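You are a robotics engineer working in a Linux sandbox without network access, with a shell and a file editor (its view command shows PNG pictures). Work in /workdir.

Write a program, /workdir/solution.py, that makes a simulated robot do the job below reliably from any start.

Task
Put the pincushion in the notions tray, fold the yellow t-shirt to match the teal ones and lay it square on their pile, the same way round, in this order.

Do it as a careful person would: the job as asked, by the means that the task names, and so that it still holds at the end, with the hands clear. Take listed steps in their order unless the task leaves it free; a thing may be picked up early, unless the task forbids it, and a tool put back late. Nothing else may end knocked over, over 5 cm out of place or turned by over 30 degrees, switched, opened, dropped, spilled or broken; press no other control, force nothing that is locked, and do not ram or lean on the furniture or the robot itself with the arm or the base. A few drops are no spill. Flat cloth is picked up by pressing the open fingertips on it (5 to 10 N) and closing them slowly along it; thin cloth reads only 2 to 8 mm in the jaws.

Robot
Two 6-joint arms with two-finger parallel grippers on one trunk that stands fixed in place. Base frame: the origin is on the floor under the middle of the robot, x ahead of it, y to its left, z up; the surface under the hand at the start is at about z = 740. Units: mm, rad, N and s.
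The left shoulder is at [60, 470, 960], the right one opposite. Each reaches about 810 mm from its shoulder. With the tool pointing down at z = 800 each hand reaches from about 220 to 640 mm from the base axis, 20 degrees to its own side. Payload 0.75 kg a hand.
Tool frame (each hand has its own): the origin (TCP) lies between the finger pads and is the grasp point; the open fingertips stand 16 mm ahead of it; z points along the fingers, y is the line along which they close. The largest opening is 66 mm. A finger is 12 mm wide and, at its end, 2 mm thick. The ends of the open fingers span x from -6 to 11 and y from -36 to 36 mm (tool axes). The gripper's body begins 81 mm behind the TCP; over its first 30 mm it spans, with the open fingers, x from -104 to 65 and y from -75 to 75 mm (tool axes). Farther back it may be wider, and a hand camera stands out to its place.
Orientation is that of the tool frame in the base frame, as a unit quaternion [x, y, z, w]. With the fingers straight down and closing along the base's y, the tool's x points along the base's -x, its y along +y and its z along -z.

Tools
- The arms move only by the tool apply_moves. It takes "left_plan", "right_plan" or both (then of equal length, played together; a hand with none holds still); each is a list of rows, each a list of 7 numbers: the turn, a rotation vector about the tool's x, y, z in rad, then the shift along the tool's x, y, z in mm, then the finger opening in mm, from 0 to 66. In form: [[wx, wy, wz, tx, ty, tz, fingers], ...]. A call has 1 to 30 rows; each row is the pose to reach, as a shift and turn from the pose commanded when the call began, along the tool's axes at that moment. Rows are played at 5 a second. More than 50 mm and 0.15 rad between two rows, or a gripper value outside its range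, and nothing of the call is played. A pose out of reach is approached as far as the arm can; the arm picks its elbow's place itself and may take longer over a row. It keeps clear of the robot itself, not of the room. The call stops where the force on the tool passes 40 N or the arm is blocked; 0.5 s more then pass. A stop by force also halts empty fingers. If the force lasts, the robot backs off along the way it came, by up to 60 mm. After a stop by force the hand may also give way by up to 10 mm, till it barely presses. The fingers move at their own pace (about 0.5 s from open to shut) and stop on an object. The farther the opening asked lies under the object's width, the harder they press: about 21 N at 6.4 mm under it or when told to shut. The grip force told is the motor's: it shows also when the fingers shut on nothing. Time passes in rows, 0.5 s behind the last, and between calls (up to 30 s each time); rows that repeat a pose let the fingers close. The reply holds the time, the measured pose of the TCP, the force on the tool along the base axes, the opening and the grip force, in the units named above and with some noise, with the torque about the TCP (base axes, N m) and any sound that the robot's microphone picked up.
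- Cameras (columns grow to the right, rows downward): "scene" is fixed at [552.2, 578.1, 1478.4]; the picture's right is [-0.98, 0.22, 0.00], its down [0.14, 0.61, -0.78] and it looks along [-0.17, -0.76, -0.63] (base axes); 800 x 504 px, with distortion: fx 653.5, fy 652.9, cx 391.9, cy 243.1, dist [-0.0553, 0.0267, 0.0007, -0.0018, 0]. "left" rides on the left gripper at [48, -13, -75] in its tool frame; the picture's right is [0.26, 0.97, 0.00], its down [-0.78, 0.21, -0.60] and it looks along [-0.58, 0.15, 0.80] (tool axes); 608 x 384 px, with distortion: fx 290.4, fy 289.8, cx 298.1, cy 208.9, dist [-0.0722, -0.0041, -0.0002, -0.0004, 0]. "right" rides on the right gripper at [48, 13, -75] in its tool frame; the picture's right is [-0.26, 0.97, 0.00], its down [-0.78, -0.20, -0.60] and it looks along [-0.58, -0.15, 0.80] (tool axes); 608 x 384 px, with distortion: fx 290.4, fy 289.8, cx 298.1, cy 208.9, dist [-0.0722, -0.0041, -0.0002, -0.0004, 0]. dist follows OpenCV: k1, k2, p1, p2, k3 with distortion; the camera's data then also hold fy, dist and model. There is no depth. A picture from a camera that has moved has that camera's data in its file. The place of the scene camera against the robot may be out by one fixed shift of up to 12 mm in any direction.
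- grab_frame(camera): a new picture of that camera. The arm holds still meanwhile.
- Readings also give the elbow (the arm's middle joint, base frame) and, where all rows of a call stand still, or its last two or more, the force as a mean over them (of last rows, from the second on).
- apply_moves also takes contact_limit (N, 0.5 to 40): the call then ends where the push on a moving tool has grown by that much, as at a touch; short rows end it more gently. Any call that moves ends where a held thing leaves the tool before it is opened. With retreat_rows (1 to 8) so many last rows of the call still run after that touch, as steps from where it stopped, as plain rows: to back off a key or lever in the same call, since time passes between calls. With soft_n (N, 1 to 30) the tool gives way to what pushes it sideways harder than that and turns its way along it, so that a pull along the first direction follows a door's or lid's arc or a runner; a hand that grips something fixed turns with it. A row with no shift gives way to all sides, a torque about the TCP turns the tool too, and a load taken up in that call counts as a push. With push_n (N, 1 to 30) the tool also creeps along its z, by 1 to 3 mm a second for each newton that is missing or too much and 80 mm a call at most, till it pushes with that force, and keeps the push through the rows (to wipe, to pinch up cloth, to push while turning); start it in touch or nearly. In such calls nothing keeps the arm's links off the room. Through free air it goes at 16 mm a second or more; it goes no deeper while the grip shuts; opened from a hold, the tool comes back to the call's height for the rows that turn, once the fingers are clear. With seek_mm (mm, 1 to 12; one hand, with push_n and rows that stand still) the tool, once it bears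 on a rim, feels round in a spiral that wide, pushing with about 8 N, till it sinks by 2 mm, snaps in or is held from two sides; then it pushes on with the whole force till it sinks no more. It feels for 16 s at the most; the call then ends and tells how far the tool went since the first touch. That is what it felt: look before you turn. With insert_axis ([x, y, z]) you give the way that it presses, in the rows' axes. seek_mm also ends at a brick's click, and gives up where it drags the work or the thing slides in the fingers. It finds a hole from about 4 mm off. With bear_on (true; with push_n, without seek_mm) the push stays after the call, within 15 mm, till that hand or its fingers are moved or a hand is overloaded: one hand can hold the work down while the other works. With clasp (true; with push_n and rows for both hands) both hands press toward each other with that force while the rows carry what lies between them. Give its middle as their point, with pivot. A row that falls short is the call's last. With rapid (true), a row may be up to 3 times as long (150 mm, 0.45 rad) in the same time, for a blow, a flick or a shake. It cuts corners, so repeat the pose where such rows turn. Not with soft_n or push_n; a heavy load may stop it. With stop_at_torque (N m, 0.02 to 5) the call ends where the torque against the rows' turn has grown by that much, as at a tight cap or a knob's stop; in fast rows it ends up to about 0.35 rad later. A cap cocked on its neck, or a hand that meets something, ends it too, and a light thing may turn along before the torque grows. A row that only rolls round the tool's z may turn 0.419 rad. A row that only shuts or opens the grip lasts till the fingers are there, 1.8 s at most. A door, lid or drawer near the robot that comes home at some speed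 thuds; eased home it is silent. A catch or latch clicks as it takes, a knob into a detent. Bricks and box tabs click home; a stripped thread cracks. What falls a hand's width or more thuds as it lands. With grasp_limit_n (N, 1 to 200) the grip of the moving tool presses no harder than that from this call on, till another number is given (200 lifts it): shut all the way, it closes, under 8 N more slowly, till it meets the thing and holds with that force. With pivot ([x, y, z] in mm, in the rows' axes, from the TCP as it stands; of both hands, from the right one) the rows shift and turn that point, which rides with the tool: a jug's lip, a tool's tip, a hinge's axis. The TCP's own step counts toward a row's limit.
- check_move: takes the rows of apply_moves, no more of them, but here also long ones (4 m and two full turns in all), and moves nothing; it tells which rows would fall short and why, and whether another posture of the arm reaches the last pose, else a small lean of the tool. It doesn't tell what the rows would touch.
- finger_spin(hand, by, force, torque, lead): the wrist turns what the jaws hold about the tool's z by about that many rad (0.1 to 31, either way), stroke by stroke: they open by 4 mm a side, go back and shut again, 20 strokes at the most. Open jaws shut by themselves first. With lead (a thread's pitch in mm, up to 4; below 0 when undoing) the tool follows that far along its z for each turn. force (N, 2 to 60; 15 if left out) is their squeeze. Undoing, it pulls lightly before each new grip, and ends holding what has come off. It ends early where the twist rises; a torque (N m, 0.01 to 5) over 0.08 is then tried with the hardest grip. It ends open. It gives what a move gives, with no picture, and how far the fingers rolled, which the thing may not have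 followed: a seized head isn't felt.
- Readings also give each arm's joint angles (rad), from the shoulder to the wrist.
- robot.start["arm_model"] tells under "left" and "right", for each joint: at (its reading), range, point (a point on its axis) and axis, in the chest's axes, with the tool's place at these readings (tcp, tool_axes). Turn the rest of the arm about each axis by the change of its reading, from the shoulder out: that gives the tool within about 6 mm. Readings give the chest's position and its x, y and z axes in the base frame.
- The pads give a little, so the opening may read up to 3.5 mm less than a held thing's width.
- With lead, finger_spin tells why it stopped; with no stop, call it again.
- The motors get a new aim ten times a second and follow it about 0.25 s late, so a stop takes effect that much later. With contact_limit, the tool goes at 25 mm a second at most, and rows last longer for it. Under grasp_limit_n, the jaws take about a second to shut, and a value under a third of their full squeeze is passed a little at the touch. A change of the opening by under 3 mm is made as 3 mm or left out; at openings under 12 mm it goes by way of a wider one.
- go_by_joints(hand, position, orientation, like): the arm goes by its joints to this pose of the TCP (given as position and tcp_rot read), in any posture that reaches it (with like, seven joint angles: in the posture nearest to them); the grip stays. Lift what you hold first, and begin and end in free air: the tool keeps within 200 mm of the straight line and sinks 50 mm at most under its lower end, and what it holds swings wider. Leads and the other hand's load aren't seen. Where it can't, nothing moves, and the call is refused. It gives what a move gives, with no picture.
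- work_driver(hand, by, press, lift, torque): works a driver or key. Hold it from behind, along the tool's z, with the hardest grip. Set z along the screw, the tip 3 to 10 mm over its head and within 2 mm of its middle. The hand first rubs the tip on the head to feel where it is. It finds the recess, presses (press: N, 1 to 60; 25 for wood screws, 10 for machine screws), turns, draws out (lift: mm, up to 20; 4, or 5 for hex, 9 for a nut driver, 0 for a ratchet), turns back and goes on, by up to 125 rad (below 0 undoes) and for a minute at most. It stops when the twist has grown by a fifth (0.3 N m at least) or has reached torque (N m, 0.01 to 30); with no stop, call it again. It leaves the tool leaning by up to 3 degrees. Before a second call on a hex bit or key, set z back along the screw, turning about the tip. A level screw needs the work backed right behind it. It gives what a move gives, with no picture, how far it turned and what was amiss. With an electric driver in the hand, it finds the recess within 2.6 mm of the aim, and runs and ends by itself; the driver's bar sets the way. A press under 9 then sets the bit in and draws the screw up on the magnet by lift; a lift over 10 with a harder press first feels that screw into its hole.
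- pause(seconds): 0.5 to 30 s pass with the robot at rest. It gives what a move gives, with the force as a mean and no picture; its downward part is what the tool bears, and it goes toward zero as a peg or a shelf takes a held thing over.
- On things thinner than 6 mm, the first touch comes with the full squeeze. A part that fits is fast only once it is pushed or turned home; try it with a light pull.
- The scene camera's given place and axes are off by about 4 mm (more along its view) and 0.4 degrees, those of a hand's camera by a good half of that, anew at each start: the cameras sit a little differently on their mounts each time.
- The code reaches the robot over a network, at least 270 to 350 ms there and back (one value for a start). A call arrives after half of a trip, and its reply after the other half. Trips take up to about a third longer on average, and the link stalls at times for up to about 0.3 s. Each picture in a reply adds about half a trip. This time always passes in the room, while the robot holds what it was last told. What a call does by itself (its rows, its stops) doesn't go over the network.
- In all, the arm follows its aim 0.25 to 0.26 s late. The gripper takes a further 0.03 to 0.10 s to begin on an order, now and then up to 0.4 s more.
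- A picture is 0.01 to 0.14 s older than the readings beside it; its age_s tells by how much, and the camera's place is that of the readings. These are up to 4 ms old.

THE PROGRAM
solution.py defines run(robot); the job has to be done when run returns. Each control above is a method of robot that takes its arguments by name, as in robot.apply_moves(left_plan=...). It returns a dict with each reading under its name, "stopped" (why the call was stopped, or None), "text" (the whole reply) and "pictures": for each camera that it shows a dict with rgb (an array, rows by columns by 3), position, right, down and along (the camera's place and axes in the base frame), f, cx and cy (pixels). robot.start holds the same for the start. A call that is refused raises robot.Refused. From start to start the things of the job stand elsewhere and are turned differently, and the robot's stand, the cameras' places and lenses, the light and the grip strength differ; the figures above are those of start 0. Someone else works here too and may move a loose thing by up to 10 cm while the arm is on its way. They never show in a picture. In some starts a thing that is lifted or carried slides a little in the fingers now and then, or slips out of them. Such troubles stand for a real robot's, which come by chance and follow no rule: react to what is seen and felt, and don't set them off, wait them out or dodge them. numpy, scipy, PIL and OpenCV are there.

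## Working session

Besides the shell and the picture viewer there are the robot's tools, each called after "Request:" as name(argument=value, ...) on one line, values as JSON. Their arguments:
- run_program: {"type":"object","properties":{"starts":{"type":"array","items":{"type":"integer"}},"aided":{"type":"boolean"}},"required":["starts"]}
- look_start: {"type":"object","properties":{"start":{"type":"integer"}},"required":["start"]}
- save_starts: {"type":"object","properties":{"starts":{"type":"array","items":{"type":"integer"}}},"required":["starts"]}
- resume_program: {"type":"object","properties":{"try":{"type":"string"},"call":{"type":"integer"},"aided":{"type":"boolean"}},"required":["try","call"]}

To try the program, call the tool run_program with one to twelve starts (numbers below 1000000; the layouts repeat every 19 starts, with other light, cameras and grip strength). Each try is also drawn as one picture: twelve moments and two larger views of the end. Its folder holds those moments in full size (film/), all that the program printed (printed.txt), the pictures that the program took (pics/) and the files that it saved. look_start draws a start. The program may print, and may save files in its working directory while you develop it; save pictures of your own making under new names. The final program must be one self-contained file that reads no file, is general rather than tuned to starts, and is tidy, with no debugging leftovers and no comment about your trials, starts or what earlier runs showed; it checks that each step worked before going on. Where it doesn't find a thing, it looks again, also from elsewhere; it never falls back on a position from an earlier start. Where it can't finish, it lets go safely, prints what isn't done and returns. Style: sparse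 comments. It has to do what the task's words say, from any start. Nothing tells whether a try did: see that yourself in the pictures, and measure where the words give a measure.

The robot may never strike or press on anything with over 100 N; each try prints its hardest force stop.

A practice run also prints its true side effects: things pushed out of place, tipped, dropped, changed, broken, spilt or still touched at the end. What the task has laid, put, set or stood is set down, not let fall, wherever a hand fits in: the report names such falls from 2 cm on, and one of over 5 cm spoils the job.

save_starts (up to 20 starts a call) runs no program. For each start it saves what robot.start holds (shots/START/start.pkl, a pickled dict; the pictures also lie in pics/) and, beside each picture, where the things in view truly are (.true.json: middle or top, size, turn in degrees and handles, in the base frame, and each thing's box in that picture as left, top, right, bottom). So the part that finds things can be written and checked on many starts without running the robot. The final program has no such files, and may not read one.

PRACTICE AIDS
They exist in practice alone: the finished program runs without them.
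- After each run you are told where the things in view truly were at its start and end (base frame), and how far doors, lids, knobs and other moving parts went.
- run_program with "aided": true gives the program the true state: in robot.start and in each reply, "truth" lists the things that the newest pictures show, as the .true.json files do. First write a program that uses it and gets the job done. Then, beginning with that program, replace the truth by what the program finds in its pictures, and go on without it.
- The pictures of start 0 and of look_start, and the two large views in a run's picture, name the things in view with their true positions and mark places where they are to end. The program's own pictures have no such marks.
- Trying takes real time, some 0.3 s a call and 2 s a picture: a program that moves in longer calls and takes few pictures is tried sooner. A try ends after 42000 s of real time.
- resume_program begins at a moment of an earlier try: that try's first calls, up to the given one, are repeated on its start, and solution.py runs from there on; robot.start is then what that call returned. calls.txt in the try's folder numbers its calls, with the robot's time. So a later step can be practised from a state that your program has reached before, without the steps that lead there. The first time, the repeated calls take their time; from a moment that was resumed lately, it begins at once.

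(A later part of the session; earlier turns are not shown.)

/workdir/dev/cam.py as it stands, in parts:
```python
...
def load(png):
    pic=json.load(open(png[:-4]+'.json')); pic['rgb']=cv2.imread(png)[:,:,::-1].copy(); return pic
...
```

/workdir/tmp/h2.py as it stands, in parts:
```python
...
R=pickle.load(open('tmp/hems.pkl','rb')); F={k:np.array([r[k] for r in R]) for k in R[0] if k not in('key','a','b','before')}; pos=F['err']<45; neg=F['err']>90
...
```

```bash
cd /workdir; cat dev/build.sh dev/hooks.py dev/y3.py dev/y6.py dev/ds.py dev/dataset.py dev/rows.py dev/loadv.py; cat tmp/h1.py tmp/h2.py
```

```text
#!/bin/sh
cd /workdir; cat src/[a-y]_*.py dev/hooks.py "$@" > solution.py; python3 -c "import ast;ast.parse(open('solution.py').read())"; wc -l solution.py
import time, pickle, os, traceback
np.set_printoptions(suppress=True, linewidth=220, precision=1)
T0 = time.time(); DEV = dict(n=0, truth={}, calls=0)
def log(*a):
    with open("log.txt", "a") as f: print(*a, file=f)
def show(m): return np.ascontiguousarray(np.swapaxes(m, 0, 1)[::-1, ::-1])
class Spy:
    def __init__(s, robot): s.r = robot; s.start = robot.start; s.Refused = robot.Refused; s.note(robot.start)
    def note(s, r):
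        for t in r.get("truth", []) or []:
            n = t["name"]
            if "teal" in n: n = "teal_top" if t["centre"][2] > 760 else "teal_low"
            if n == "notions tray" and "top" not in t: continue
            DEV["truth"][n] = t
        if "t" in r: DEV["t"] = r["t"]
        return r
    def __getattr__(s, k):
        def f(**kw):
            DEV["calls"] += 1
            return s.note(getattr(s.r, k)(**kw))
        return f
BALLS = np.array([(0, 48, -110, 32), (0, -48, -110, 32), (0, 0, -110, 36), (50, 0, -95, 24), (-98, 0, -140, 34), (-55, 0, -145, 22), (0, 0, -160, 40), (0, 0, -216, 48), (0, 0, -50, 25)], float)
def balls(h, a):
    R = tool(a[3], a[4:6]); _, pts = joint_lines(h, a[:3] - FINGERTIP * R[:, 2], R)
    return np.vstack([a[:3] + BALLS[:, :3] @ R.T, np.linspace(pts[3], pts[2], 6)]), np.r_[BALLS[:, 3], [48] * 6]
def hand_gap(aims):
    (p, r), (q, s) = (balls(h, aims[h]) for h in HANDS); return (norm(p[:, None] - q) - r[:, None] - s).min()
_move = Rig.move
def move(self, ways, **o):
    rows = self.plan(ways); g = min(hand_gap({**self.aim, **row}) for row in rows)
    if g < 25: log("  GAP", round(g))
    r = _move(self, ways, **o)
    odd = [l for l in self.last["text"].split("\n") if l and not l.startswith(("t:", "left_", "right_", "chest", "left joints allow", "right joints allow", "stop"))]
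    if odd: log("  TEXT", odd)
    log(f"  c{DEV['calls']} t={self.last['t']:.1f} w={time.time()-T0:.0f}", *[f"| {h[0]} {self.aim[h].round().astype(int).tolist()} err {self.tip(h)-self.aim[h][:3]} F {np.array(self.last[h+'_ft_force']).round().astype(int)} op {self.opening(h)}" for h in ways], r or "")
    return r
Rig.move = move
_view = Rig.view
def view(self, hand):
    v = _view(self, hand); DEV["n"] += 1; v.n = DEV["n"]
    pickle.dump(dict(hand=hand, place=v.place, axes=v.axes, K=v.K, dist=v.dist, R=v.R, lines=v.lines, read_place=v.read_place, read_axes=v.read_axes,
                     jpg=cv2.imencode(".png", np.clip(v.rgb * 180, 0, 255).astype(np.uint8))[1], truth=dict(DEV["truth"]), call=DEV["calls"]), open(f"v{v.n:03d}_{hand}.pkl", "wb"))
    return v
Rig.view = view
def mosaic(views, height=5):
    acc = np.zeros(GRID.shape[:2] + (3,), np.float32); W = np.zeros(GRID.shape[:2], np.float32)
    for v in views:
        rgb, seen = top_down(v, height); w = seen * (1.0 / (60 + norm(GRID - v.place[:2]))) ** 6 * 1e14 * np.minimum(depth_in(seen), 20) * np.where(rgb.max(2) < .28, 1e-3, 1)
        acc += rgb * w[..., None]; W += w
    return np.clip(acc / np.maximum(W, 1e-20)[..., None] * 225, 0, 255).astype(np.uint8)[:, :, ::-1].copy()
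def shot(job, name, marks=(), views=None, height=5, box=(170, 770, -290, 370), lines=()):
    im = mosaic(views, height); px = lambda p: tuple(int(round(c)) for c in (np.asarray(p[:2]) - ORIGIN) / CELL)
    Y = DEV["truth"].get("yellow t-shirt")
    if Y:
        for c, col in zip(Y["own_corners"] + [Y["neck"]], [(255, 0, 0), (255, 200, 0), (0, 0, 255), (255, 0, 255), (0, 160, 0)]): cv2.circle(im, px(c), 2, col, -1)
    for m in marks: cv2.drawMarker(im, px(m), (0, 0, 0), cv2.MARKER_TILTED_CROSS, 6)
    for l in lines: cv2.polylines(im, [np.array([px(p) for p in l])], True, (200, 0, 0), 1)
    a, b = px(box[::2]), px(box[1::2]); im = show(im[max(a[1], 0):b[1], max(a[0], 0):b[0]])
    DEV["s"] = DEV.get("s", 0) + 1; cv2.imwrite(f"m{DEV['s']:02d}_{name}.png", im)
    pickle.dump(dict(error=job.rig.error, sides=job.sides, pile=job.pile and vars(job.pile), tray=job.tray and vars(job.tray)), open("state.pkl", "wb"))
    log(f"SHOT {DEV['s']} {name} c{DEV['calls']} v{DEV['n']}", {k: Y[k] for k in ("own_corners", "neck", "lies_open", "top_z", "corners")} if Y else "")
def scene(job, name):
    r = job.rig.robot.grab_frame(camera="scene"); DEV["s"] = DEV.get("s", 0) + 1
    cv2.imwrite(f"s{DEV['s']:02d}_{name}.png", r["pictures"]["scene"]["rgb"][:, :, ::-1])
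    Y = DEV["truth"].get("yellow t-shirt")
    log(f"SCENE {DEV['s']} {name} c{DEV['calls']}", {k: Y[k] for k in ("own_corners", "neck", "top_z")} if Y else "", DEV["truth"].get("teal_top", {}).get("centre"))
def hand_pic(job, hand, name):
    v = job.rig.view(hand); DEV["s"] = DEV.get("s", 0) + 1
    cv2.imwrite(f"s{DEV['s']:02d}_{name}.png", np.clip(v.rgb * 220, 0, 255).astype(np.uint8)[:, :, ::-1])
def restore(job):
    import base64; S = pickle.loads(base64.b64decode(STATE)); job.set_table(S["error"], S["sides"])
    job.pile, job.tray = Box(**S["pile"]), Box(**S["tray"])
    for h in HANDS: job.rig.adopt(h, job.rig.opening(h))
def layout(robot):
    return int(np.argmin(norm(np.array(STARTS) - robot.start["left_position"])))
STARTS = [[288.4,18.2,1037.7],[347.8,56.5,970.0],[342.8,85.1,1005.0],[285.6,46.8,1056.9],[351.0,38.0,1004.6],[347.5,64.6,1024.0],[340.4,94.2,1029.4],[351.7,21.0,969.2],[336.0,109.4,1001.5],[286.6,39.9,1045.4],[341.7,88.3,970.6],[327.7,132.1,1031.3],[321.6,147.2,1045.0],[331.7,122.3,1008.4],[344.3,75.4,970.4],[333.5,116.2,1030.3],[324.5,141.7,1061.6],[338.0,103.2,971.2],[275.7,86.8,1047.9]]
def own(): return np.array(DEV["truth"]["yellow t-shirt"]["own_corners"])[:, :2]
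def which(p):
    if "yellow t-shirt" not in DEV["truth"]: return "?"
    d = norm(own() - p[:2]); return f"{['hem0','hem1','A','B'][d.argmin()]}@{d.min():.0f}"
def traced(name):
    f = getattr(Job, name)
    def g(job, *a, **k):
        log(f"> {name} c{DEV['calls']}"); r = f(job, *a, **k); log(f"< {name}", r if isinstance(r, (bool, type(None))) else ""); return r
    setattr(Job, name, g)
for _n in ("survey", "take_cushion", "set_cushion", "string_out", "shake_out", "spread", "tuck_side", "tuck_hem", "slide_pile"): traced(_n)
_pinch = Job.pinch
def pinch(job, grips, *a, **k):
    log("PINCH", {h: None if g is None else (g[:2].round().tolist(), which(g)) for h, g in grips.items()}); r = _pinch(job, grips, *a, **k); log("  held", r); return r
Job.pinch = pinch
_see = Job.see_shirt
def see_shirt(job, *a, **k):
    s = _see(job, *a, **k); H = s.hem(True); F = s.flat()
    shot(job, "see", marks=list(s.corners()), views=s.views, lines=[H] if H else [])
    log("  area", area(s.mask), "hem", H and (which(H[0]), which(H[1])), "flat", F and (F.centre, round(heading(F.axis), 1), np.ptp(s.extent(F)[:, 0]).round(), s.neck_band(F) is not None))
    return s
Job.see_shirt = see_shirt
def end_shot(job, views):
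    c = job.pile.centre
    shot(job, "end", views=views, height=50, box=(c[0] - 170, c[0] + 170, c[1] - 170, c[1] + 170), lines=[[job.pile.point(a * 99.5, b * 90) for a, b in ((1, 1), (1, -1), (-1, -1), (-1, 1))]])
    log("TEAL", DEV["truth"].get("teal_top"))
def run(robot):
    job = Job(Spy(robot))
    try: experiment(job, layout(robot))
    except Exception:
        log(traceback.format_exc()); print(traceback.format_exc()[-300:])
    print("wall", round(time.time() - T0), "t", DEV.get("t"))
def note(job, name, shirt, frame, *a): log("NOTE", name, frame.centre, round(heading(frame.axis), 1), *a)
Job.note = note
def stack_shot(job, S, name):
    t = DEV["truth"]["teal_top"]; P = Box(t["centre"][:2], toward(t["yaw"] + 90), 199, 180); Y = DEV["truth"]["yellow t-shirt"]
    g = P.point(*np.meshgrid(np.arange(150, -150, -1.), np.arange(150, -150, -1.), indexing="ij")); im = np.clip(top_down(S.views[1], 55, g)[0] * 225, 0, 255).astype(np.uint8)[:, :, ::-1].copy()
    px = lambda p: np.int32(150 - P.local(p)[..., ::-1])
    cv2.polylines(im, [px(S.rim)], True, (0, 0, 255), 1); cv2.rectangle(im, (60, 50), (240, 250), (200, 0, 0), 1)
    for c in Y["corners"] + [Y["neck"]]: cv2.circle(im, tuple(map(int, px(np.array(c[:2])))), 2, (0, 0, 0), -1)
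    DEV["s"] = DEV.get("s", 0) + 1; cv2.imwrite(f"k{DEV['s']:02d}_{name}.png", im)
    log("STACK", name, f"v{DEV['n']} c{DEV['calls']}", "corners", P.local(np.array(Y["corners"])[:, :2]).round().tolist(), "neck", P.local(np.array(Y["neck"][:2])).round(), "top", Y["top_z"], "teal", t["centre"], t["yaw"], "ext", S.extent(job.pile).round().ravel(), "est", P.local(job.pile.centre).round())
_stack = Job.see_stack
def see_stack(job):
    S = _stack(job)
    if S: stack_shot(job, S, "stack")
    return S
Job.see_stack = see_stack
def teal():
    T = DEV["truth"]; return [(T[k]["centre"][:2], T[k]["yaw"] + 90) for k in ("teal_top", "teal_low") if k in T]
def est(job): return job.pile.centre.round().tolist(), round(heading(job.pile.axis), 1), round(job.pile.length), round(job.pile.width)
def strip(job):
    shirt, frame = job.spread()
    for k in range(3):
        done, shirt = job.tuck_side(shirt, frame, "right"), job.see_shirt()
        if done: break
    frame, miss = shirt.fit(NECKLINE + flank("left"), frame)
    frame = shirt.centred(frame, [1]) or frame
    job.note("side1", shirt, frame, miss, shirt.span(frame, np.arange(-320, -30, 40))[:, 0])
    for k in range(3):
        done, shirt = job.tuck_side(shirt, frame, "left"), job.see_shirt()
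        if done: break
    frame, widths = shirt.squared(frame, np.arange(-320, -40, 20))
    job.note("strip", shirt, frame, widths, shirt.extent(frame).ravel())
    return shirt, frame
def grab(job, frame, along):
    for k in range(2):
        if job.pinch({h: job.at_fold(h, frame, along, 0, 45, 40) for h in HANDS}): return True
    raise Failed("no pinch")
VAR = dict(zip((0, 1, 2, 4, 6, 8, 9, 11, 12, 13, 14, 3), "123" * 4))
def experiment(job, L):
    var = VAR.get(L, "1"); log("VAR", var)
    job.survey()
    job.put_cushion_away()
    shirt, frame = strip(job)
    if var == "3":
        job.tuck_hem(shirt, frame); shirt = job.see_shirt()
        frame = Box(GRID[shirt.mask].mean(axis=0), frame.axis)
        frame, widths = shirt.squared(frame, np.arange(-60, 51, 10))
        job.note("packet", shirt, frame, widths, shirt.extent(frame).ravel())
    job.rig.move({"left": [ASIDE["left"]]})
    job.see_pile(); log("PILE home", est(job), teal()); home = job.pile
    job.slide_pile(job.beside(shirt)); log("PILE goal", est(job)); job.see_pile(); log("PILE there", est(job), teal())
    job.pile.centre += [0, 3]
    job.rig.move({"right": [OVERLOOK["right"]]})
    if var == "1":
        along = shirt.extent(frame)[1, 0] - 203; grab(job, frame, along)
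    elif var == "2":
        along = shirt.extent(frame)[1, 0] - 198; grab(job, frame, along)
        job.carry({h: [job.rise(h, 12)] + [job.at_fold(h, frame, along + a, z) for a, z in HEM_PATH] for h in HANDS}); along -= 110
    else:
        along = shirt.extent(frame)[0, 0] + 15; grab(job, frame, along)
    job.lay_on_pile(frame, along)
    job.rig.move({"left": [job.rise("left", 200), ASIDE["left"]]})
    job.see_stack(); scene(job, "laid")
    job.slide_pile(home); job.see_stack(); log("PILE back", est(job), teal()); scene(job, "back")
LAYS = 9
exec(open('dev/loadv.py').read())
D=pickle.load(open('tmp/ds.pkl','rb')); X=np.s_[240:600,20:360]
_cur={}
def seam_map(v,c,h): return _cur['s']
def get(key):
    d=D[key]; m=np.unpackbits(d['mask']).reshape(GRID.shape[:2])>0; s=np.zeros(GRID.shape[:2],np.float32); s[X]=d['seams']; _cur['s']=s
    return Shirt(m,[]),d,s
def pic(key,lines=(),marks=(),text='',S=200):
    d=D[key]; im=np.zeros(GRID.shape[:2]+(3,),np.uint8); im[X]=d['rgb']; px=lambda p:tuple(int(round(c)) for c in (np.asarray(p[:2])-ORIGIN)/CELL)
    for c,col in zip(d['T']['own_corners'],[(255,0,0),(255,200,0),(0,0,255),(255,0,255)]): cv2.circle(im,px(c),3,col,-1)
    for l in lines: cv2.line(im,px(l[0]),px(l[1]),(200,0,0),1)
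    for m in marks: cv2.drawMarker(im,px(m),(0,0,0),cv2.MARKER_TILTED_CROSS,7)
    im=cv2.resize(show(im[285:575,45:315]),(S,S),interpolation=cv2.INTER_AREA); cv2.putText(im,f"{key[0][6:8]}/{key[0][14:]}:{key[1]}",(2,11),0,.4,(0,120,0),1); cv2.putText(im,text,(2,S-4),0,.4,(0,0,200),1); return im
import re,sys,os; exec(open('dev/shirts.py').read())
D=pickle.load(open('tmp/ds.pkl','rb')) if os.path.exists('tmp/ds.pkl') else {}
for run in sorted(sum((glob.glob(f'runs/{r}_start*') for r in sys.argv[1:]),[])):
    if not os.path.exists(run+'/log.txt'): continue
    L=open(run+'/log.txt').read(); end=L.find('< spread'); end=len(L) if end<0 else end; prev=0
    for m in re.finditer(r'SHOT (\d+) see c\d+ v(\d+) (\{.*\})',L[:end]):
        k=int(m.group(1)); before=re.findall(r'> (string_out|shake_out)',L[prev:m.start()]); pin=re.findall(r'PINCH (.*)',L[prev:m.start()]); prev=m.end()
        if (run,k) in D: continue
        try: S=shirt_at(run,k)
        except Exception as e: print(run,k,e); continue
        T=eval(m.group(3)); x=np.s_[240:600,20:360]
        D[run,k]=dict(mask=np.packbits(S.mask),seams=seam_map(S.views,is_yellow,3)[x].astype(np.float16),rgb=mosaic(S.views)[x],T=T,before=before[-1:],pin=pin[-1:],last=end<len(L) and 'SHOT' not in L[m.end():end])
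pickle.dump(D,open('tmp/ds.pkl','wb')); print(len(D))
import sys,glob,cv2,numpy as np
# rows.py run starts [size] [first:last]
run=sys.argv[1]; S=int(sys.argv[3]) if len(sys.argv)>3 else 190; sl=slice(*[int(a) if a else None for a in sys.argv[4].split(':')]) if len(sys.argv)>4 else slice(None); rows=[]
for n in sys.argv[2].split(','):
    ims=[]
    for f in sorted(glob.glob(f'runs/{run}_start{n}/m[0-9]*.png'))[sl]:
        im=cv2.imread(f)
        if im.shape[1]==330: im=im[10:,25:315]
        im=cv2.resize(im,(S,S),interpolation=cv2.INTER_AREA if S<im.shape[0] else cv2.INTER_CUBIC); cv2.putText(im,n+':'+f.split('/')[-1][1:3],(3,12),0,0.45,(0,140,0),1); ims.append(im)
    if ims: rows.append(np.hstack(ims))
W=max(r.shape[1] for r in rows); cv2.imwrite('tmp/a.png',np.vstack([cv2.copyMakeBorder(r,0,0,0,W-r.shape[1],0) for r in rows]))
import pickle,glob,sys
exec(''.join(open(f).read() for f in sorted(glob.glob('/workdir/src/[a-y]_*.py'))))
_h=open('/workdir/dev/hooks.py').read(); exec(_h[_h.index('def mosaic'):_h.index('def shot')]); exec(_h[_h.index('def show'):_h.index('class Spy')])
np.set_printoptions(suppress=True,linewidth=200,precision=1)
def loadv(f):
    d=pickle.load(open(f,'rb')); v=View.__new__(View); v.__dict__.update(d); v.rgb=cv2.imdecode(d['jpg'],1).astype(np.float32)/180
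    m=np.zeros(v.rgb.shape[:2],np.uint8)
    for o in FINGERS[v.hand]: cv2.fillPoly(m,[np.array(o)],1)
    v.clear=m==0; return v
def views(run,ns=None): return [loadv(f) for f in sorted(glob.glob(run+'/v[0-9]*.pkl')) if ns is None or int(f.split('/')[-1][1:4]) in ns]
def vimg(v): return np.clip(v.rgb*220,0,255).astype(np.uint8)[:,:,::-1].copy()
def tile(ims,cols,f):
    H=max(i.shape[0] for i in ims); W=max(i.shape[1] for i in ims); ims=[cv2.copyMakeBorder(i,0,H-i.shape[0],0,W-i.shape[1],0) for i in ims]
    while len(ims)%cols: ims.append(ims[0]*0)
    cv2.imwrite(f,np.vstack([np.hstack(ims[i:i+cols]) for i in range(0,len(ims),cols)]))
exec(open('dev/ds.py').read())
rows=[]
for key in D:
    S,d,seams=get(key); H=np.array(d['T']['own_corners'])[:2,:2]
    for a,b in permutations(S.corners(),2):
        edge,length=Box((a+b)/2,unit(b-a)),norm(b-a)
        if not .55*HEM_WIDTH<length<1.1*HEM_WIDTH: continue
        along=length*np.linspace(-.42,.42,30); bulge=lookup(S.depth,edge.point(along))
        behind=lookup(S.mask,edge.point(along[:,None],np.arange(25,80,10))).mean()
        beside=lookup(S.mask,edge.point(np.array([[-1],[1]])*(length/2+45),np.arange(0,50,10))).mean()
        if behind<.85 or bulge.min()<-32 or bulge.max()>48: continue
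        st=lookup(seams,edge.point(along[:,None],np.arange(7,17,2)-bulge[:,None])).max(axis=1)
        deep=lookup(seams,edge.point(along[:,None],np.arange(22,62,2)-bulge[:,None])).max(axis=1)
        err=min(max(norm(a-H[0]),norm(b-H[1])),max(norm(a-H[1]),norm(b-H[0])))
        rough=np.abs(np.polyval(np.polyfit(along,bulge,2),along)-bulge).max()
        rows.append(dict(key=key,a=a,b=b,err=err,length=length,bmin=bulge.min(),bmax=bulge.max(),behind=behind,beside=beside,s50=np.median(st),s20=np.percentile(st,20),deep=np.percentile(deep,70),rough=rough,ay=edge.axis[1],before=d['before']))
pickle.dump(rows,open('tmp/hems.pkl','wb')); print(len(rows),sum(r['err']<40 for r in rows))
import pickle,numpy as np
np.set_printoptions(suppress=True,linewidth=200,precision=3)
R=pickle.load(open('tmp/hems.pkl','rb')); F={k:np.array([r[k] for r in R]) for k in R[0] if k not in('key','a','b','before')}; pos=F['err']<45; neg=F['err']>90
for k in F: print(k.ljust(7),np.percentile(F[k][pos],[0,3,10,50,90,97,100]),np.percentile(F[k][neg],[0,10,50,90,97,100]))
lo=(F['ay']<-.97); cur=(F['length']>283*np.where(lo,.62,.78))&(F['length']<300)&(F['bmin']>-24)&(F['bmax']<np.where(lo,38,24))&(F['behind']>.93)&(F['beside']<.15)&(F['s50']>.027)
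print('cur',(cur&pos).sum(),pos.sum(),(cur&neg).sum(),(cur&~pos&~neg).sum())
for i in np.nonzero(cur&neg)[0]: print(R[i]['key'],{k:round(float(F[k][i]),3) for k in F})
```

```bash
cd /workdir; ls runs | tail -15; python3 dev/rows.py 022 0,1,2,3,4,6 170 0:11; cp tmp/a.png tmp/b.png; python3 dev/rows.py 022 8,9,11,12,13,14 170 0:11
```

```text
021_start3
021_start5
021_start9
022_start0
022_start1
022_start11
022_start12
022_start13
022_start14
022_start2
022_start3
022_start4
022_start6
022_start8
022_start9
```

View /workdir/tmp/b.png

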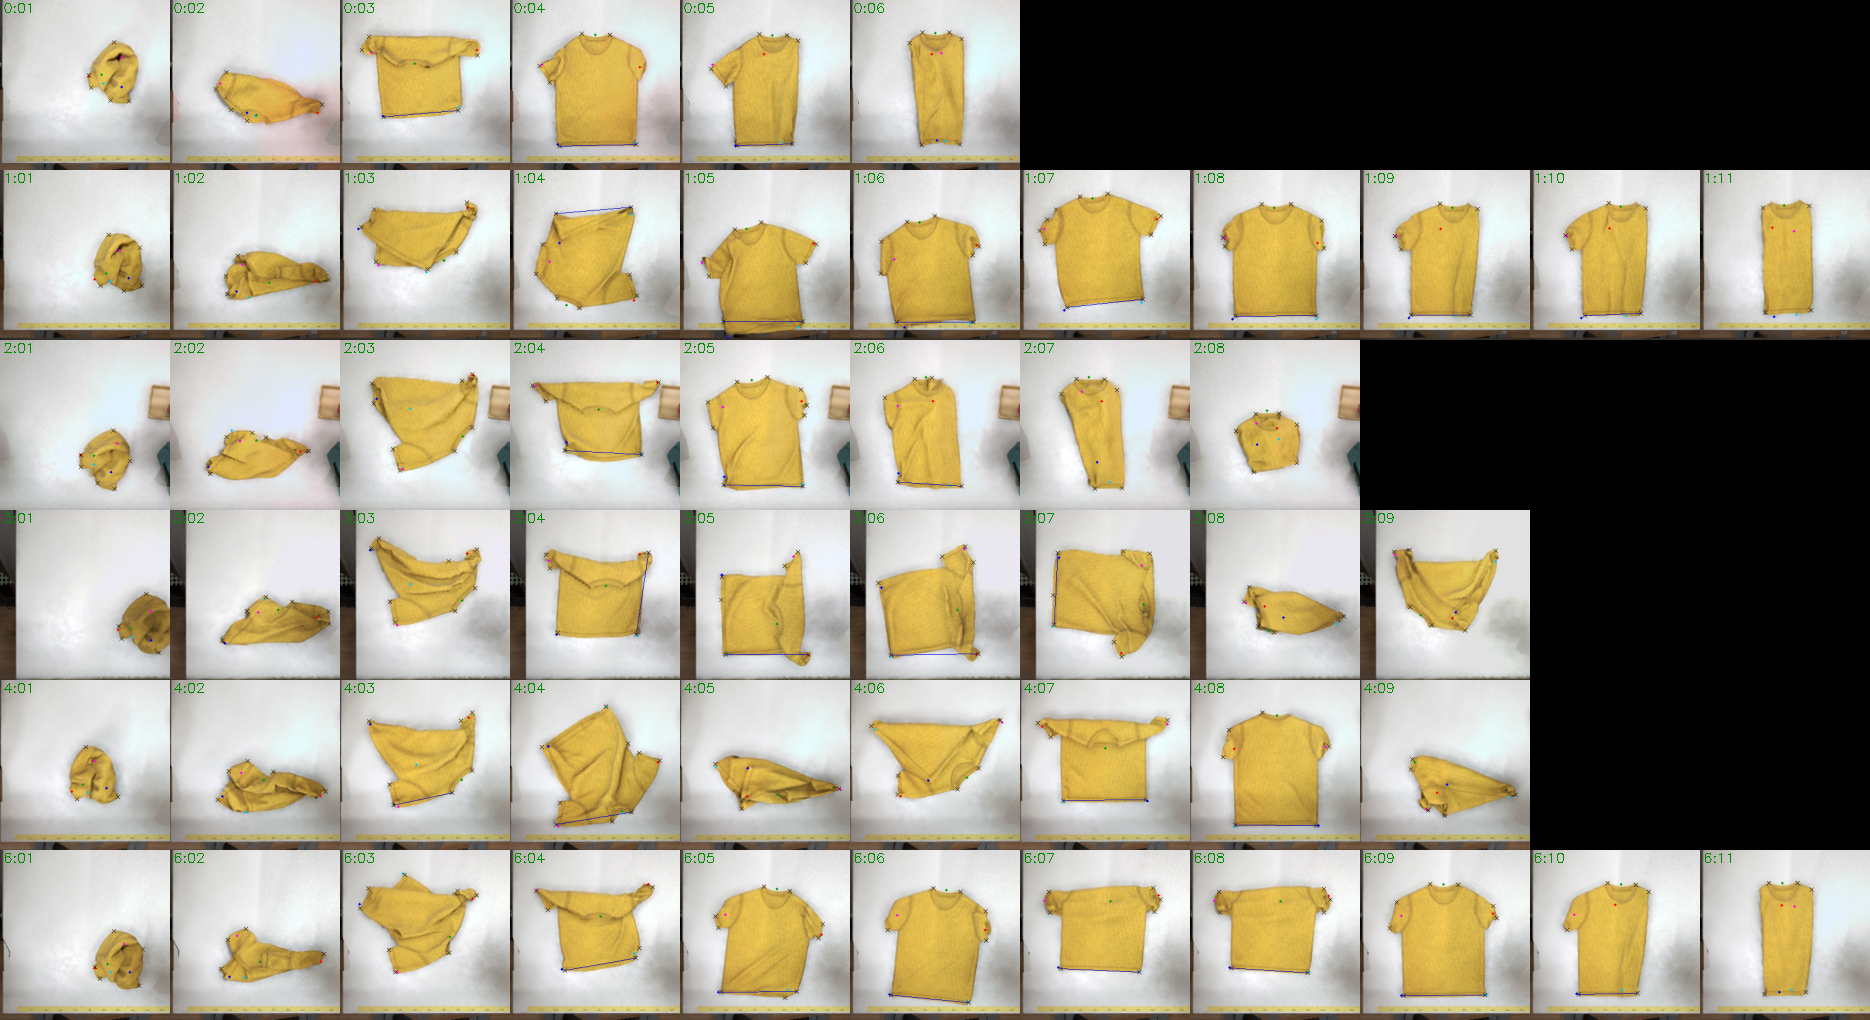

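View /workdir/tmp/a.png

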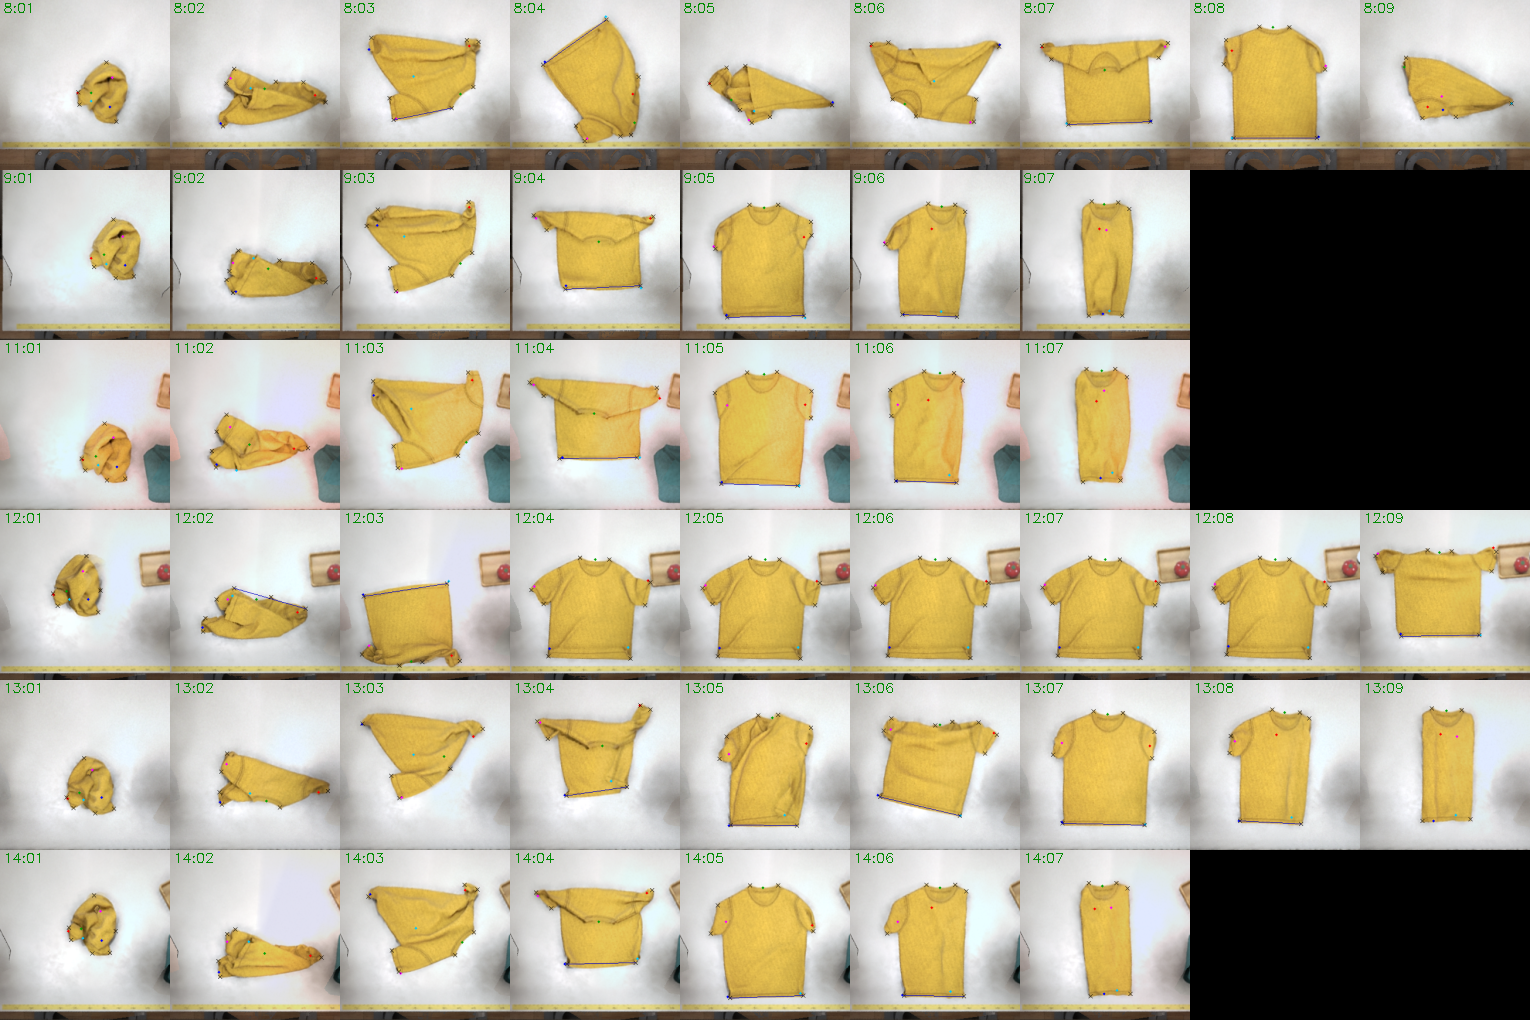

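```bash
cd /workdir; cat > tmp/h3.py <<'E'
exec(open('tmp/h2.py').read().split("for k in F")[0])
lo=(F['ay']<-.97); base=(F['length']>283*np.where(lo,.62,.78))&(F['length']<300)&(F['bmin']>-24)&(F['bmax']<np.where(lo,38,24))&(F['behind']>.93)&(F['beside']<.15)
for s50,s20,ro in ((.027,0,99),(.027,.014,99),(.027,.016,8),(.027,.016,9),(.03,.018,9),(.027,.02,9),(.035,.012,9),(.02,.016,9)):
    c=base&(F['s50']>s50)&(F['s20']>s20)&(F['rough']<ro); print(s50,s20,ro,(c&pos).sum(),(c&neg).sum(),(c&~pos&~neg).sum())
c=base&(F['s50']>.027)&(F['s20']>.016)&(F['rough']<9)
print('false'); 
for i in np.nonzero(c&~pos)[0]: print(R[i]['key'],{k:round(float(F[k][i]),3) for k in F})
print('lost')
for i in np.nonzero(base&(F['s50']>.027)&~c&pos)[0]: print(R[i]['key'],{k:round(float(F[k][i]),3) for k in ('length','s50','s20','rough','bmin','bmax','ay','err')})
E
python3 tmp/h3.py
```

```text
0.027 0 99 126 13 9
0.027 0.014 99 117 3 8
0.027 0.016 8 117 0 8
0.027 0.016 9 117 0 8
0.03 0.018 9 117 0 8
0.027 0.02 9 114 0 8
0.035 0.012 9 115 2 8
0.02 0.016 9 117 1 8
false
('runs/019_start14', 4) {'err': 63.159, 'length': 198.04, 'bmin': 3.564, 'bmax': 16.674, 'behind': 1.0, 'beside': 0.0, 's50': 0.054, 's20': 0.038, 'deep': 0.029, 'rough': 3.965, 'ay': -1.0}
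('runs/019_start17', 4) {'err': 54.009, 'length': 202.158, 'bmin': 4.64, 'bmax': 11.421, 'behind': 1.0, 'beside': 0.0, 's50': 0.045, 's20': 0.032, 'deep': 0.03, 'rough': 1.781, 'ay': -0.999}
('runs/020_start1', 4) {'err': 46.011, 'length': 222.899, 'bmin': 1.2, 'bmax': 10.662, 'behind': 1.0, 'beside': 0.0, 's50': 0.053, 's20': 0.044, 'deep': 0.03, 'rough': 2.004, 'ay': -0.996}
('runs/020_start11', 4) {'err': 47.17, 'length': 218.66, 'bmin': 4.72, 'bmax': 11.323, 'behind': 1.0, 'beside': 0.0, 's50': 0.044, 's20': 0.034, 'deep': 0.019, 'rough': 2.042, 'ay': -0.988}
('runs/020_start13', 4) {'err': 50.0, 'length': 214.401, 'bmin': 4.56, 'bmax': 10.014, 'behind': 1.0, 'beside': 0.0, 's50': 0.049, 's20': 0.041, 'deep': 0.024, 'rough': 1.524, 'ay': -0.989}
('runs/020_start13', 5) {'err': 47.424, 'length': 218.449, 'bmin': 5.931, 'bmax': 20.4, 'behind': 1.0, 'beside': 0.0, 's50': 0.054, 's20': 0.047, 'deep': 0.028, 'rough': 6.193, 'ay': -0.998}
('runs/022_start13', 4) {'err': 57.585, 'length': 208.173, 'bmin': 3.6, 'bmax': 16.386, 'behind': 1.0, 'beside': 0.0, 's50': 0.051, 's20': 0.036, 'deep': 0.035, 'rough': 5.041, 'ay': -0.99}
('runs/022_start13', 5) {'err': 54.672, 'length': 226.009, 'bmin': 2.16, 'bmax': 5.319, 'behind': 1.0, 'beside': 0.0, 's50': 0.049, 's20': 0.028, 'deep': 0.072, 'rough': 1.158, 'ay': -1.0}
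lost
('runs/018_start1', 4) {'length': 226.009, 's50': 0.045, 's20': 0.003, 'rough': 3.716, 'bmin': 7.325, 'bmax': 19.261, 'ay': -1.0, 'err': 40.522}
('runs/018_start12', 7) {'length': 248.073, 's50': 0.056, 's20': 0.001, 'rough': 3.43, 'bmin': -3.402, 'bmax': 3.52, 'ay': -1.0, 'err': 13.0}
('runs/018_start14', 7) {'length': 264.068, 's50': 0.077, 's20': 0.004, 'rough': 2.169, 'bmin': 1.046, 'bmax': 7.52, 'ay': -1.0, 'err': 9.487}
('runs/018_start2', 4) {'length': 264.03, 's50': 0.028, 's20': 0.009, 'rough': 1.337, 'bmin': 10.952, 'bmax': 15.247, 'ay': -0.015, 'err': 27.731}
('runs/018_start2', 6) {'length': 264.068, 's50': 0.028, 's20': 0.012, 'rough': 1.29, 'bmin': 10.434, 'bmax': 14.477, 'ay': -0.023, 'err': 27.731}
('runs/018_start2', 7) {'length': 264.068, 's50': 0.028, 's20': 0.012, 'rough': 1.237, 'bmin': 9.888, 'bmax': 14.477, 'ay': -0.023, 'err': 27.731}
('runs/018_start2', 8) {'length': 264.068, 's50': 0.031, 's20': 0.014, 'rough': 1.349, 'bmin': 9.888, 'bmax': 14.477, 'ay': -0.023, 'err': 27.731}
('runs/019_start17', 6) {'length': 204.783, 's50': 0.032, 's20': 0.006, 'rough': 11.654, 'bmin': -8.618, 'bmax': 15.335, 'ay': -0.977, 'err': 28.018}
('runs/022_start1', 6) {'length': 264.0, 's50': 0.048, 's20': 0.008, 'rough': 5.008, 'bmin': -10.0, 'bmax': 2.0, 'ay': -1.0, 'err': 34.67}
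```

```bash
cd /workdir; cat dev/stacks.py dev/folds.py dev/close.py dev/shirts.py; python3 dev/stacks.py 022 0,1,2,6,9,11,13 99; grep -h "VAR\|STACK\|NOTE" runs/022_start{0,1,6,9,11,13}/log.txt | cut -c1-260
```

```text
import sys,glob,cv2,numpy as np
run=sys.argv[1]; idx=int(sys.argv[3]) if len(sys.argv)>3 else 0; ims=[]
for n in sys.argv[2].split(','):
    f=sorted(glob.glob(f'runs/{run}_start{n}/k[0-9]*.png'))
    for g in (f if idx==99 else f[idx:][:1] if idx>=0 else f[idx:][:1]):
        im=cv2.imread(g); cv2.putText(im,n+':'+g.split('/')[-1][1:3],(3,14),0,0.5,(0,140,0),1); ims.append(im)
per=5
while len(ims)%per: ims.append(0*ims[0])
cv2.imwrite('tmp/a.png',np.vstack([np.hstack(ims[i:i+per]) for i in range(0,len(ims),per)]))
import sys,glob,cv2,numpy as np,re
# folds.py run starts size : the see-mosaics from the flat shirt on
run=sys.argv[1]; S=int(sys.argv[3]); per=int(sys.argv[4]) if len(sys.argv)>4 else 2; rows=[]
for n in sys.argv[2].split(','):
    d=f'runs/{run}_start{n}'; L=open(d+'/log.txt').read()
    if '< spread' not in L: continue
    k=int(re.findall(r'SHOT (\d+) see',L[:L.index('< spread')])[-1]); ims=[]
    for j in range(k,k+4):
        f=glob.glob(d+f'/m{j:02d}_see.png')
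        if not f: ims.append(np.zeros((S,S,3),np.uint8)); continue
        im=cv2.imread(f[0])[25:285,25:285]; im=cv2.resize(im,(S,S),interpolation=cv2.INTER_AREA if S<260 else cv2.INTER_CUBIC); cv2.putText(im,f'{n}:{j}',(3,12),0,0.45,(0,140,0),1); ims.append(im)
    rows.append(np.hstack(ims))
while len(rows)%per: rows.append(0*rows[0])
cv2.imwrite('tmp/a.png',np.vstack([np.hstack(rows[i:i+per]) for i in range(0,len(rows),per)]))
import sys,glob,pickle,cv2,numpy as np
# close.py run starts [n last right views] [size]
rows=[]; k=int(sys.argv[3]) if len(sys.argv)>3 else 5; S=int(sys.argv[4]) if len(sys.argv)>4 else 340
for n in sys.argv[2].split(','):
    ims=[]
    for f in sorted(glob.glob(f'/workdir/runs/{sys.argv[1]}_start{n}/v*_right.pkl'))[-k:]:
        v=pickle.load(open(f,'rb')); im=cv2.imdecode(v['jpg'],1)[:,:,::-1]; im=np.clip(im*1.25,0,255).astype(np.uint8)
        b,g,r=[im[...,i].astype(float) for i in range(3)]; m=(b<.6*g)&(g>.6*r)&(r>60); m=cv2.erode(m.astype(np.uint8),np.ones((15,15)))>0; y,x=np.nonzero(m); c=(int(np.median(x)),int(np.median(y))) if len(x) else (300,100)
        im=cv2.resize(cv2.getRectSubPix(im,(210,210),c),(S,S),interpolation=cv2.INTER_CUBIC); cv2.putText(im,n,(3,14),0,0.5,(0,140,0),1); ims.append(im)
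    rows.append(np.hstack(ims))
cv2.imwrite('/workdir/tmp/a.png',np.vstack(rows))
import re,sys; exec(open('dev/loadv.py').read())
def shirt_at(run,k):
    L=open(run+'/log.txt').read(); n=int(re.search(rf'SHOT {k} see c\d+ v(\d+)',L).group(1)); V=views(run,(n-1,n)); S=pickle.load(open(run+'/state.pkl','rb')); near,far,right,left=S['sides']
    top=((GRID > [near + 3, right + 8]) & (GRID < [far - 8, left - 2])).all(axis=-1); y=footprint(V,is_yellow,5)[0]
    return Shirt(blobs(grow(grow(y&top&~Box(**S['tray']).mask(5),-2),2))[0],V)
VAR 1
NOTE side1 [630.2   2. ] 1.9 2.906380016206936 [-63.4 -68.8 -74.1 -77.5 -80.6 -82.2 -83.5 -86.9]
NOTE strip [629.5  23.9] 2.9 [146.3 148.5 150.5 156.2 158.5 162.3 164.4 166.4 168.1 166.4 170.4 174.3 176.4 178.2] [-377.1  -89.1   11.    93.8]
STACK stack v39 c114 corners [[66.0, -108.0], [79.0, 94.0], [-93.0, 91.0], [-106.0, -67.0]] neck [97. -7.] top 820.0 teal [367.0, -192.0, 770.0] -78.0 ext [-109. -115.  113.   99.] est [-7.  5.]
STACK stack v42 c125 corners [[79.0, 90.0], [-94.0, 91.0], [-107.0, -69.0], [67.0, -108.0]] neck [97. -8.] top 819.0 teal [385.0, -472.0, 770.0] -102.0 ext [-118. -118.  108.   98.] est [ 1. -4.]
VAR 2
NOTE side1 [630.6  -5.3] -1.8 6.077914500765052 [-68.9 -73.7 -78.3 -79.2 -81.9 -82.7 -83.4 -80.1]
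NOTE strip [631.5  23.5] 1.4 [160.4 164.4 162.4 164.4 164.4 166.2 164.4 164.4 162.4 162.4 162.4 164.4 168.3 166.4] [-374.5  -83.9    9.4   84.2]
STACK stack v49 c153 corners [[72.0, -120.0], [80.0, 92.0], [-88.0, 87.0], [-88.0, -82.0]] neck [89.  4.] top 814.0 teal [364.0, -177.0, 770.0] -90.0 ext [-102. -118.  106.   96.] est [ 6. -3.]
STACK stack v52 c164 corners [[72.0, -121.0], [84.0, 84.0], [-89.0, 86.0], [-88.0, -84.0]] neck [89.  3.] top 815.0 teal [367.0, -382.0, 770.0] -71.0 ext [-102. -119.  109.  101.] est [ 1. -9.]
VAR 2
NOTE side1 [627.5   3.6] -1.5 4.494456968409133 [-66.  -71.1 -77.9 -82.8 -85.8 -86.9 -87.9 -88.5]
NOTE strip [627.9  20.5] -0.5 [148.2 152.2 156.3 158.4 162.2 166.1 166.4 168.2 170.4 170.4 174.2 176.4 178.4 178.2] [-374.6  -87.6    8.4   93.4]
STACK stack v52 c163 corners [[87.0, 96.0], [-79.0, 92.0], [-96.0, -80.0], [58.0, -124.0]] neck [91.  3.] top 823.0 teal [359.0, -183.0, 770.0] -89.0 ext [-101. -120.  109.  104.] est [-6.  3.]
STACK stack v55 c174 corners [[58.0, -125.0], [85.0, 93.0], [-81.0, 91.0], [-96.0, -81.0]] neck [92.  2.] top 823.0 teal [363.0, -456.0, 770.0] -76.0 ext [-101. -122.  109.  102.] est [-5.  3.]
VAR 1
NOTE side1 [625.5  -0.8] -2.5 2.868405818349786 [-69.3 -73.5 -77.8 -80.1 -80.4 -80.6 -78.9 -72.8]
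NOTE strip [626.3  19. ] -0.8 [138.1 142.2 148.6 152.2 156.5 158.5 164.2 164.5 166.5 168.5 170.5 174.6 172.3 170.6] [-375.2  -86.5   14.9   87.9]
STACK stack v46 c136 corners [[88.0, 77.0], [-96.0, 81.0], [-95.0, -78.0], [53.0, -104.0]] neck [95.  2.] top 821.0 teal [359.0, -176.0, 770.0] -89.0 ext [ -98. -115.  106.   93.] est [1. 3.]
STACK stack v49 c147 corners [[55.0, -103.0], [87.0, 78.0], [-97.0, 79.0], [-95.0, -81.0]] neck [94.  3.] top 821.0 teal [388.0, -421.0, 770.0] -69.0 ext [-103. -117.  106.   96.] est [ 3. -3.]
VAR 2
NOTE side1 [635.4  16.3] -1.3 4.676387095572636 [-69.9 -80.8 -82.1 -83.2 -86.1 -85.3 -80.4 -79.3]
NOTE strip [635.9  36.9] 0.3 [146.  152.1 160.  166.1 172.  174.1 178.1 178.3 180.3 178.3 180.3 180.3 178.3 176.3] [-371.5  -92.1   14.4   91.6]
STACK stack v44 c134 corners [[81.0, 78.0], [-79.0, 82.0], [-102.0, -90.0], [59.0, -107.0]] neck [ 98. -24.] top 825.0 teal [301.0, -161.0, 770.0] -88.0 ext [-103. -110.  113.   98.] est [-2. -1.]
STACK stack v47 c144 corners [[83.0, 76.0], [-79.0, 82.0], [-103.0, -89.0], [57.0, -109.0]] neck [ 98. -25.] top 825.0 teal [294.0, -254.0, 770.0] -88.0 ext [-113. -104.  109.  102.] est [  3. -10.]
VAR 1
NOTE side1 [639.2 -12.7] -3.8 4.585236176032673 [-81.2 -82.5 -83.8 -83.1 -84.5 -83.9 -83.2 -80.6]
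NOTE strip [641.2  17.4] -0.6 [166.8 167.1 169.1 169.1 169.1 169.1 169.1 170.3 170.8 169.1 172.4 175.1 175.1 173.1] [-376.1  -86.7   10.3   87.8]
STACK stack v48 c148 corners [[74.0, -100.0], [85.0, 89.0], [-93.0, 88.0], [-96.0, -77.0]] neck [86. -7.] top 820.0 teal [345.0, -176.0, 770.0] -88.0 ext [-104. -114.  106.   96.] est [-5. -2.]
STACK stack v51 c159 corners [[84.0, 89.0], [-95.0, 87.0], [-96.0, -77.0], [74.0, -100.0]] neck [86. -6.] top 820.0 teal [313.0, -422.0, 770.0] -91.0 ext [-108. -115.  104.   99.] est [-3. -5.]
```

View /workdir/tmp/a.png

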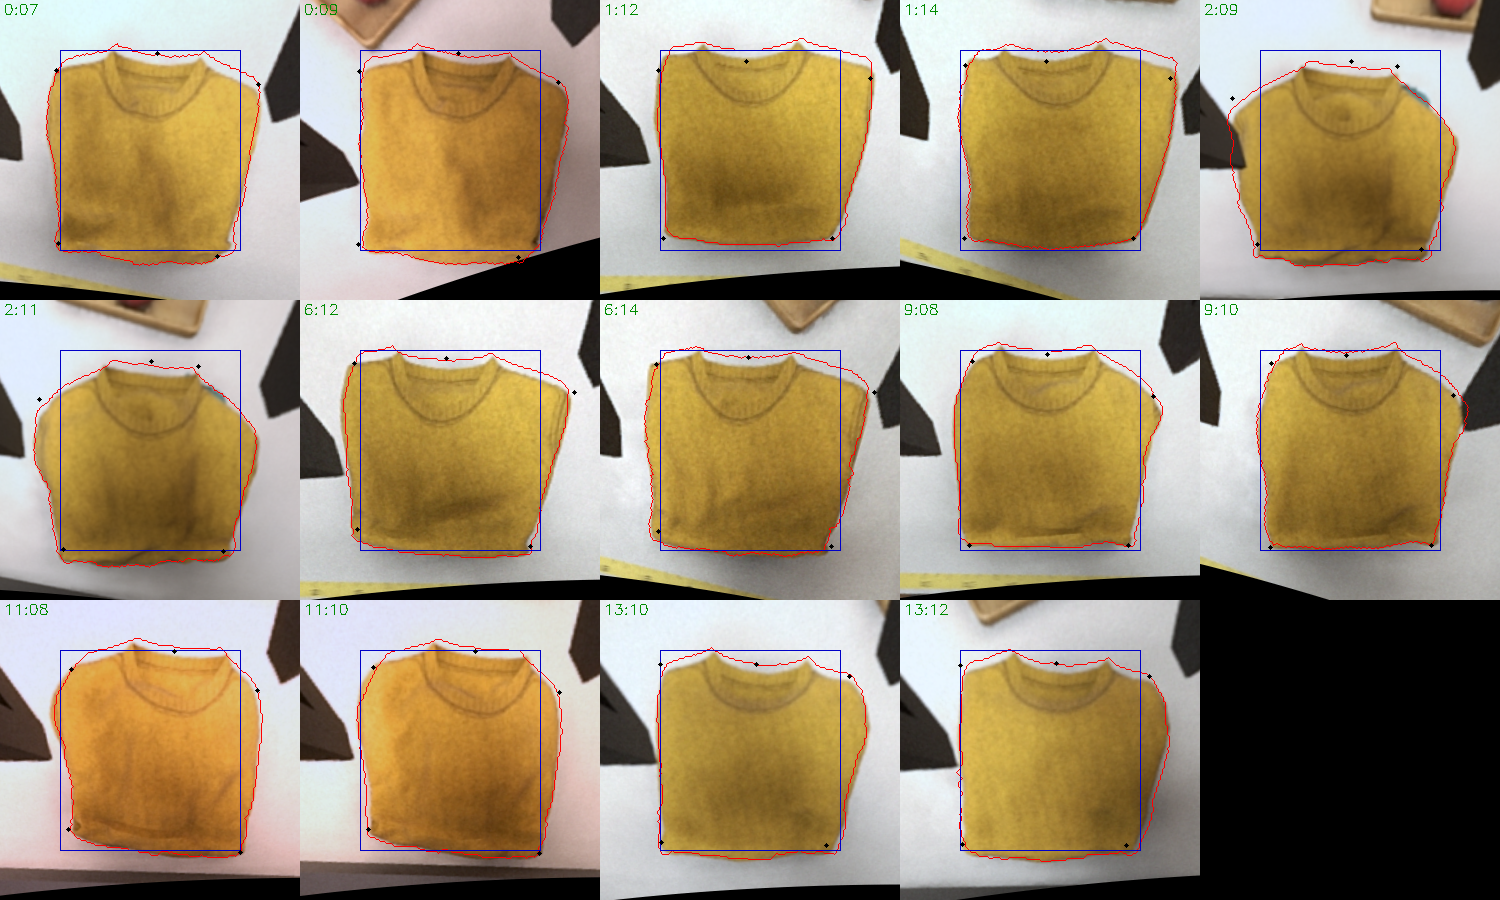

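```bash
cd /workdir; ls runs/022_start13 runs/022_start13/film | head -100 | tr '\n' ' '; python3 - <<'E'
import pickle,glob
f=sorted(glob.glob('runs/022_start13/v*pkl'))[-1]; d=pickle.load(open(f,'rb'))
for k,v in d['truth'].items():
    if 'shirt' in k or 'teal' in k: print(k,v)
E
python3 dev/close.py 022 0,9,13 6 300
```

```text
runs/022_start13: calls.txt film film.png k10_stack.png k12_stack.png log.txt m01_see.png m02_see.png m03_see.png m04_see.png m05_see.png m06_see.png m07_see.png m08_see.png m09_see.png pics printed.txt s11_laid.png s13_back.png solution.py state.pkl v001_left.pkl v002_left.pkl v003_left.pkl v004_left.pkl v005_left.pkl v006_right.pkl v007_right.pkl v008_right.pkl v009_right.pkl v010_right.pkl v011_right.pkl v012_left.pkl v013_right.pkl v014_left.pkl v015_right.pkl v016_left.pkl v017_left.pkl v018_right.pkl v019_right.pkl v020_right.pkl v021_left.pkl v022_right.pkl v023_right.pkl v024_left.pkl v025_right.pkl v026_left.pkl v027_right.pkl v028_left.pkl v029_right.pkl v030_left.pkl v031_right.pkl v032_left.pkl v033_right.pkl v034_left.pkl v035_right.pkl v036_left.pkl v037_right.pkl v038_left.pkl v039_right.pkl v040_left.pkl v041_right.pkl v042_right.pkl v043_right.pkl v044_right.pkl v045_right.pkl v046_right.pkl v047_right.pkl v048_right.pkl v049_right.pkl v050_right.pkl v051_right.pkl  runs/022_start13/film: 00_0s.png 01_24s.png 02_42s.png 03_67s.png 04_89s.png 05_117s.png 06_143s.png 07_184s.png 08_224s.png 09_281s.png 10_344s.png 11_384s.png yellow t-shirt {'name': 'yellow t-shirt', 'centre': [299.0, -425.0, 797.0], 'corners': [[399.0, -334.0, 788.0], [220.0, -333.0, 806.0], [216.0, -497.0, 809.0], [385.0, -523.0, 790.0]], 'top_z': 820.0, 'own_corners': [[353.0, -393.0, 793.0], [358.0, -477.0, 785.0], [352.0, -473.0, 805.0], [341.0, -433.0, 806.0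]], 'lies_open': 0.32, 'neck': [399.0, -430.0, 784.0]}
teal_top {'name': 'folded teal t-shirt', 'centre': [313.0, -422.0, 770.0], 'size': [180.0, 199.0, 20.0], 'yaw': -91.0, 'tilt': 0, 'foot_top_z': [760.0, 781.0]}
teal_low {'name': 'folded teal t-shirt', 'centre': [316.0, -420.0, 750.0], 'size': [180.0, 199.0, 20.0], 'yaw': -92.0, 'tilt': 0, 'foot_top_z': [737.0, 762.0]}
```

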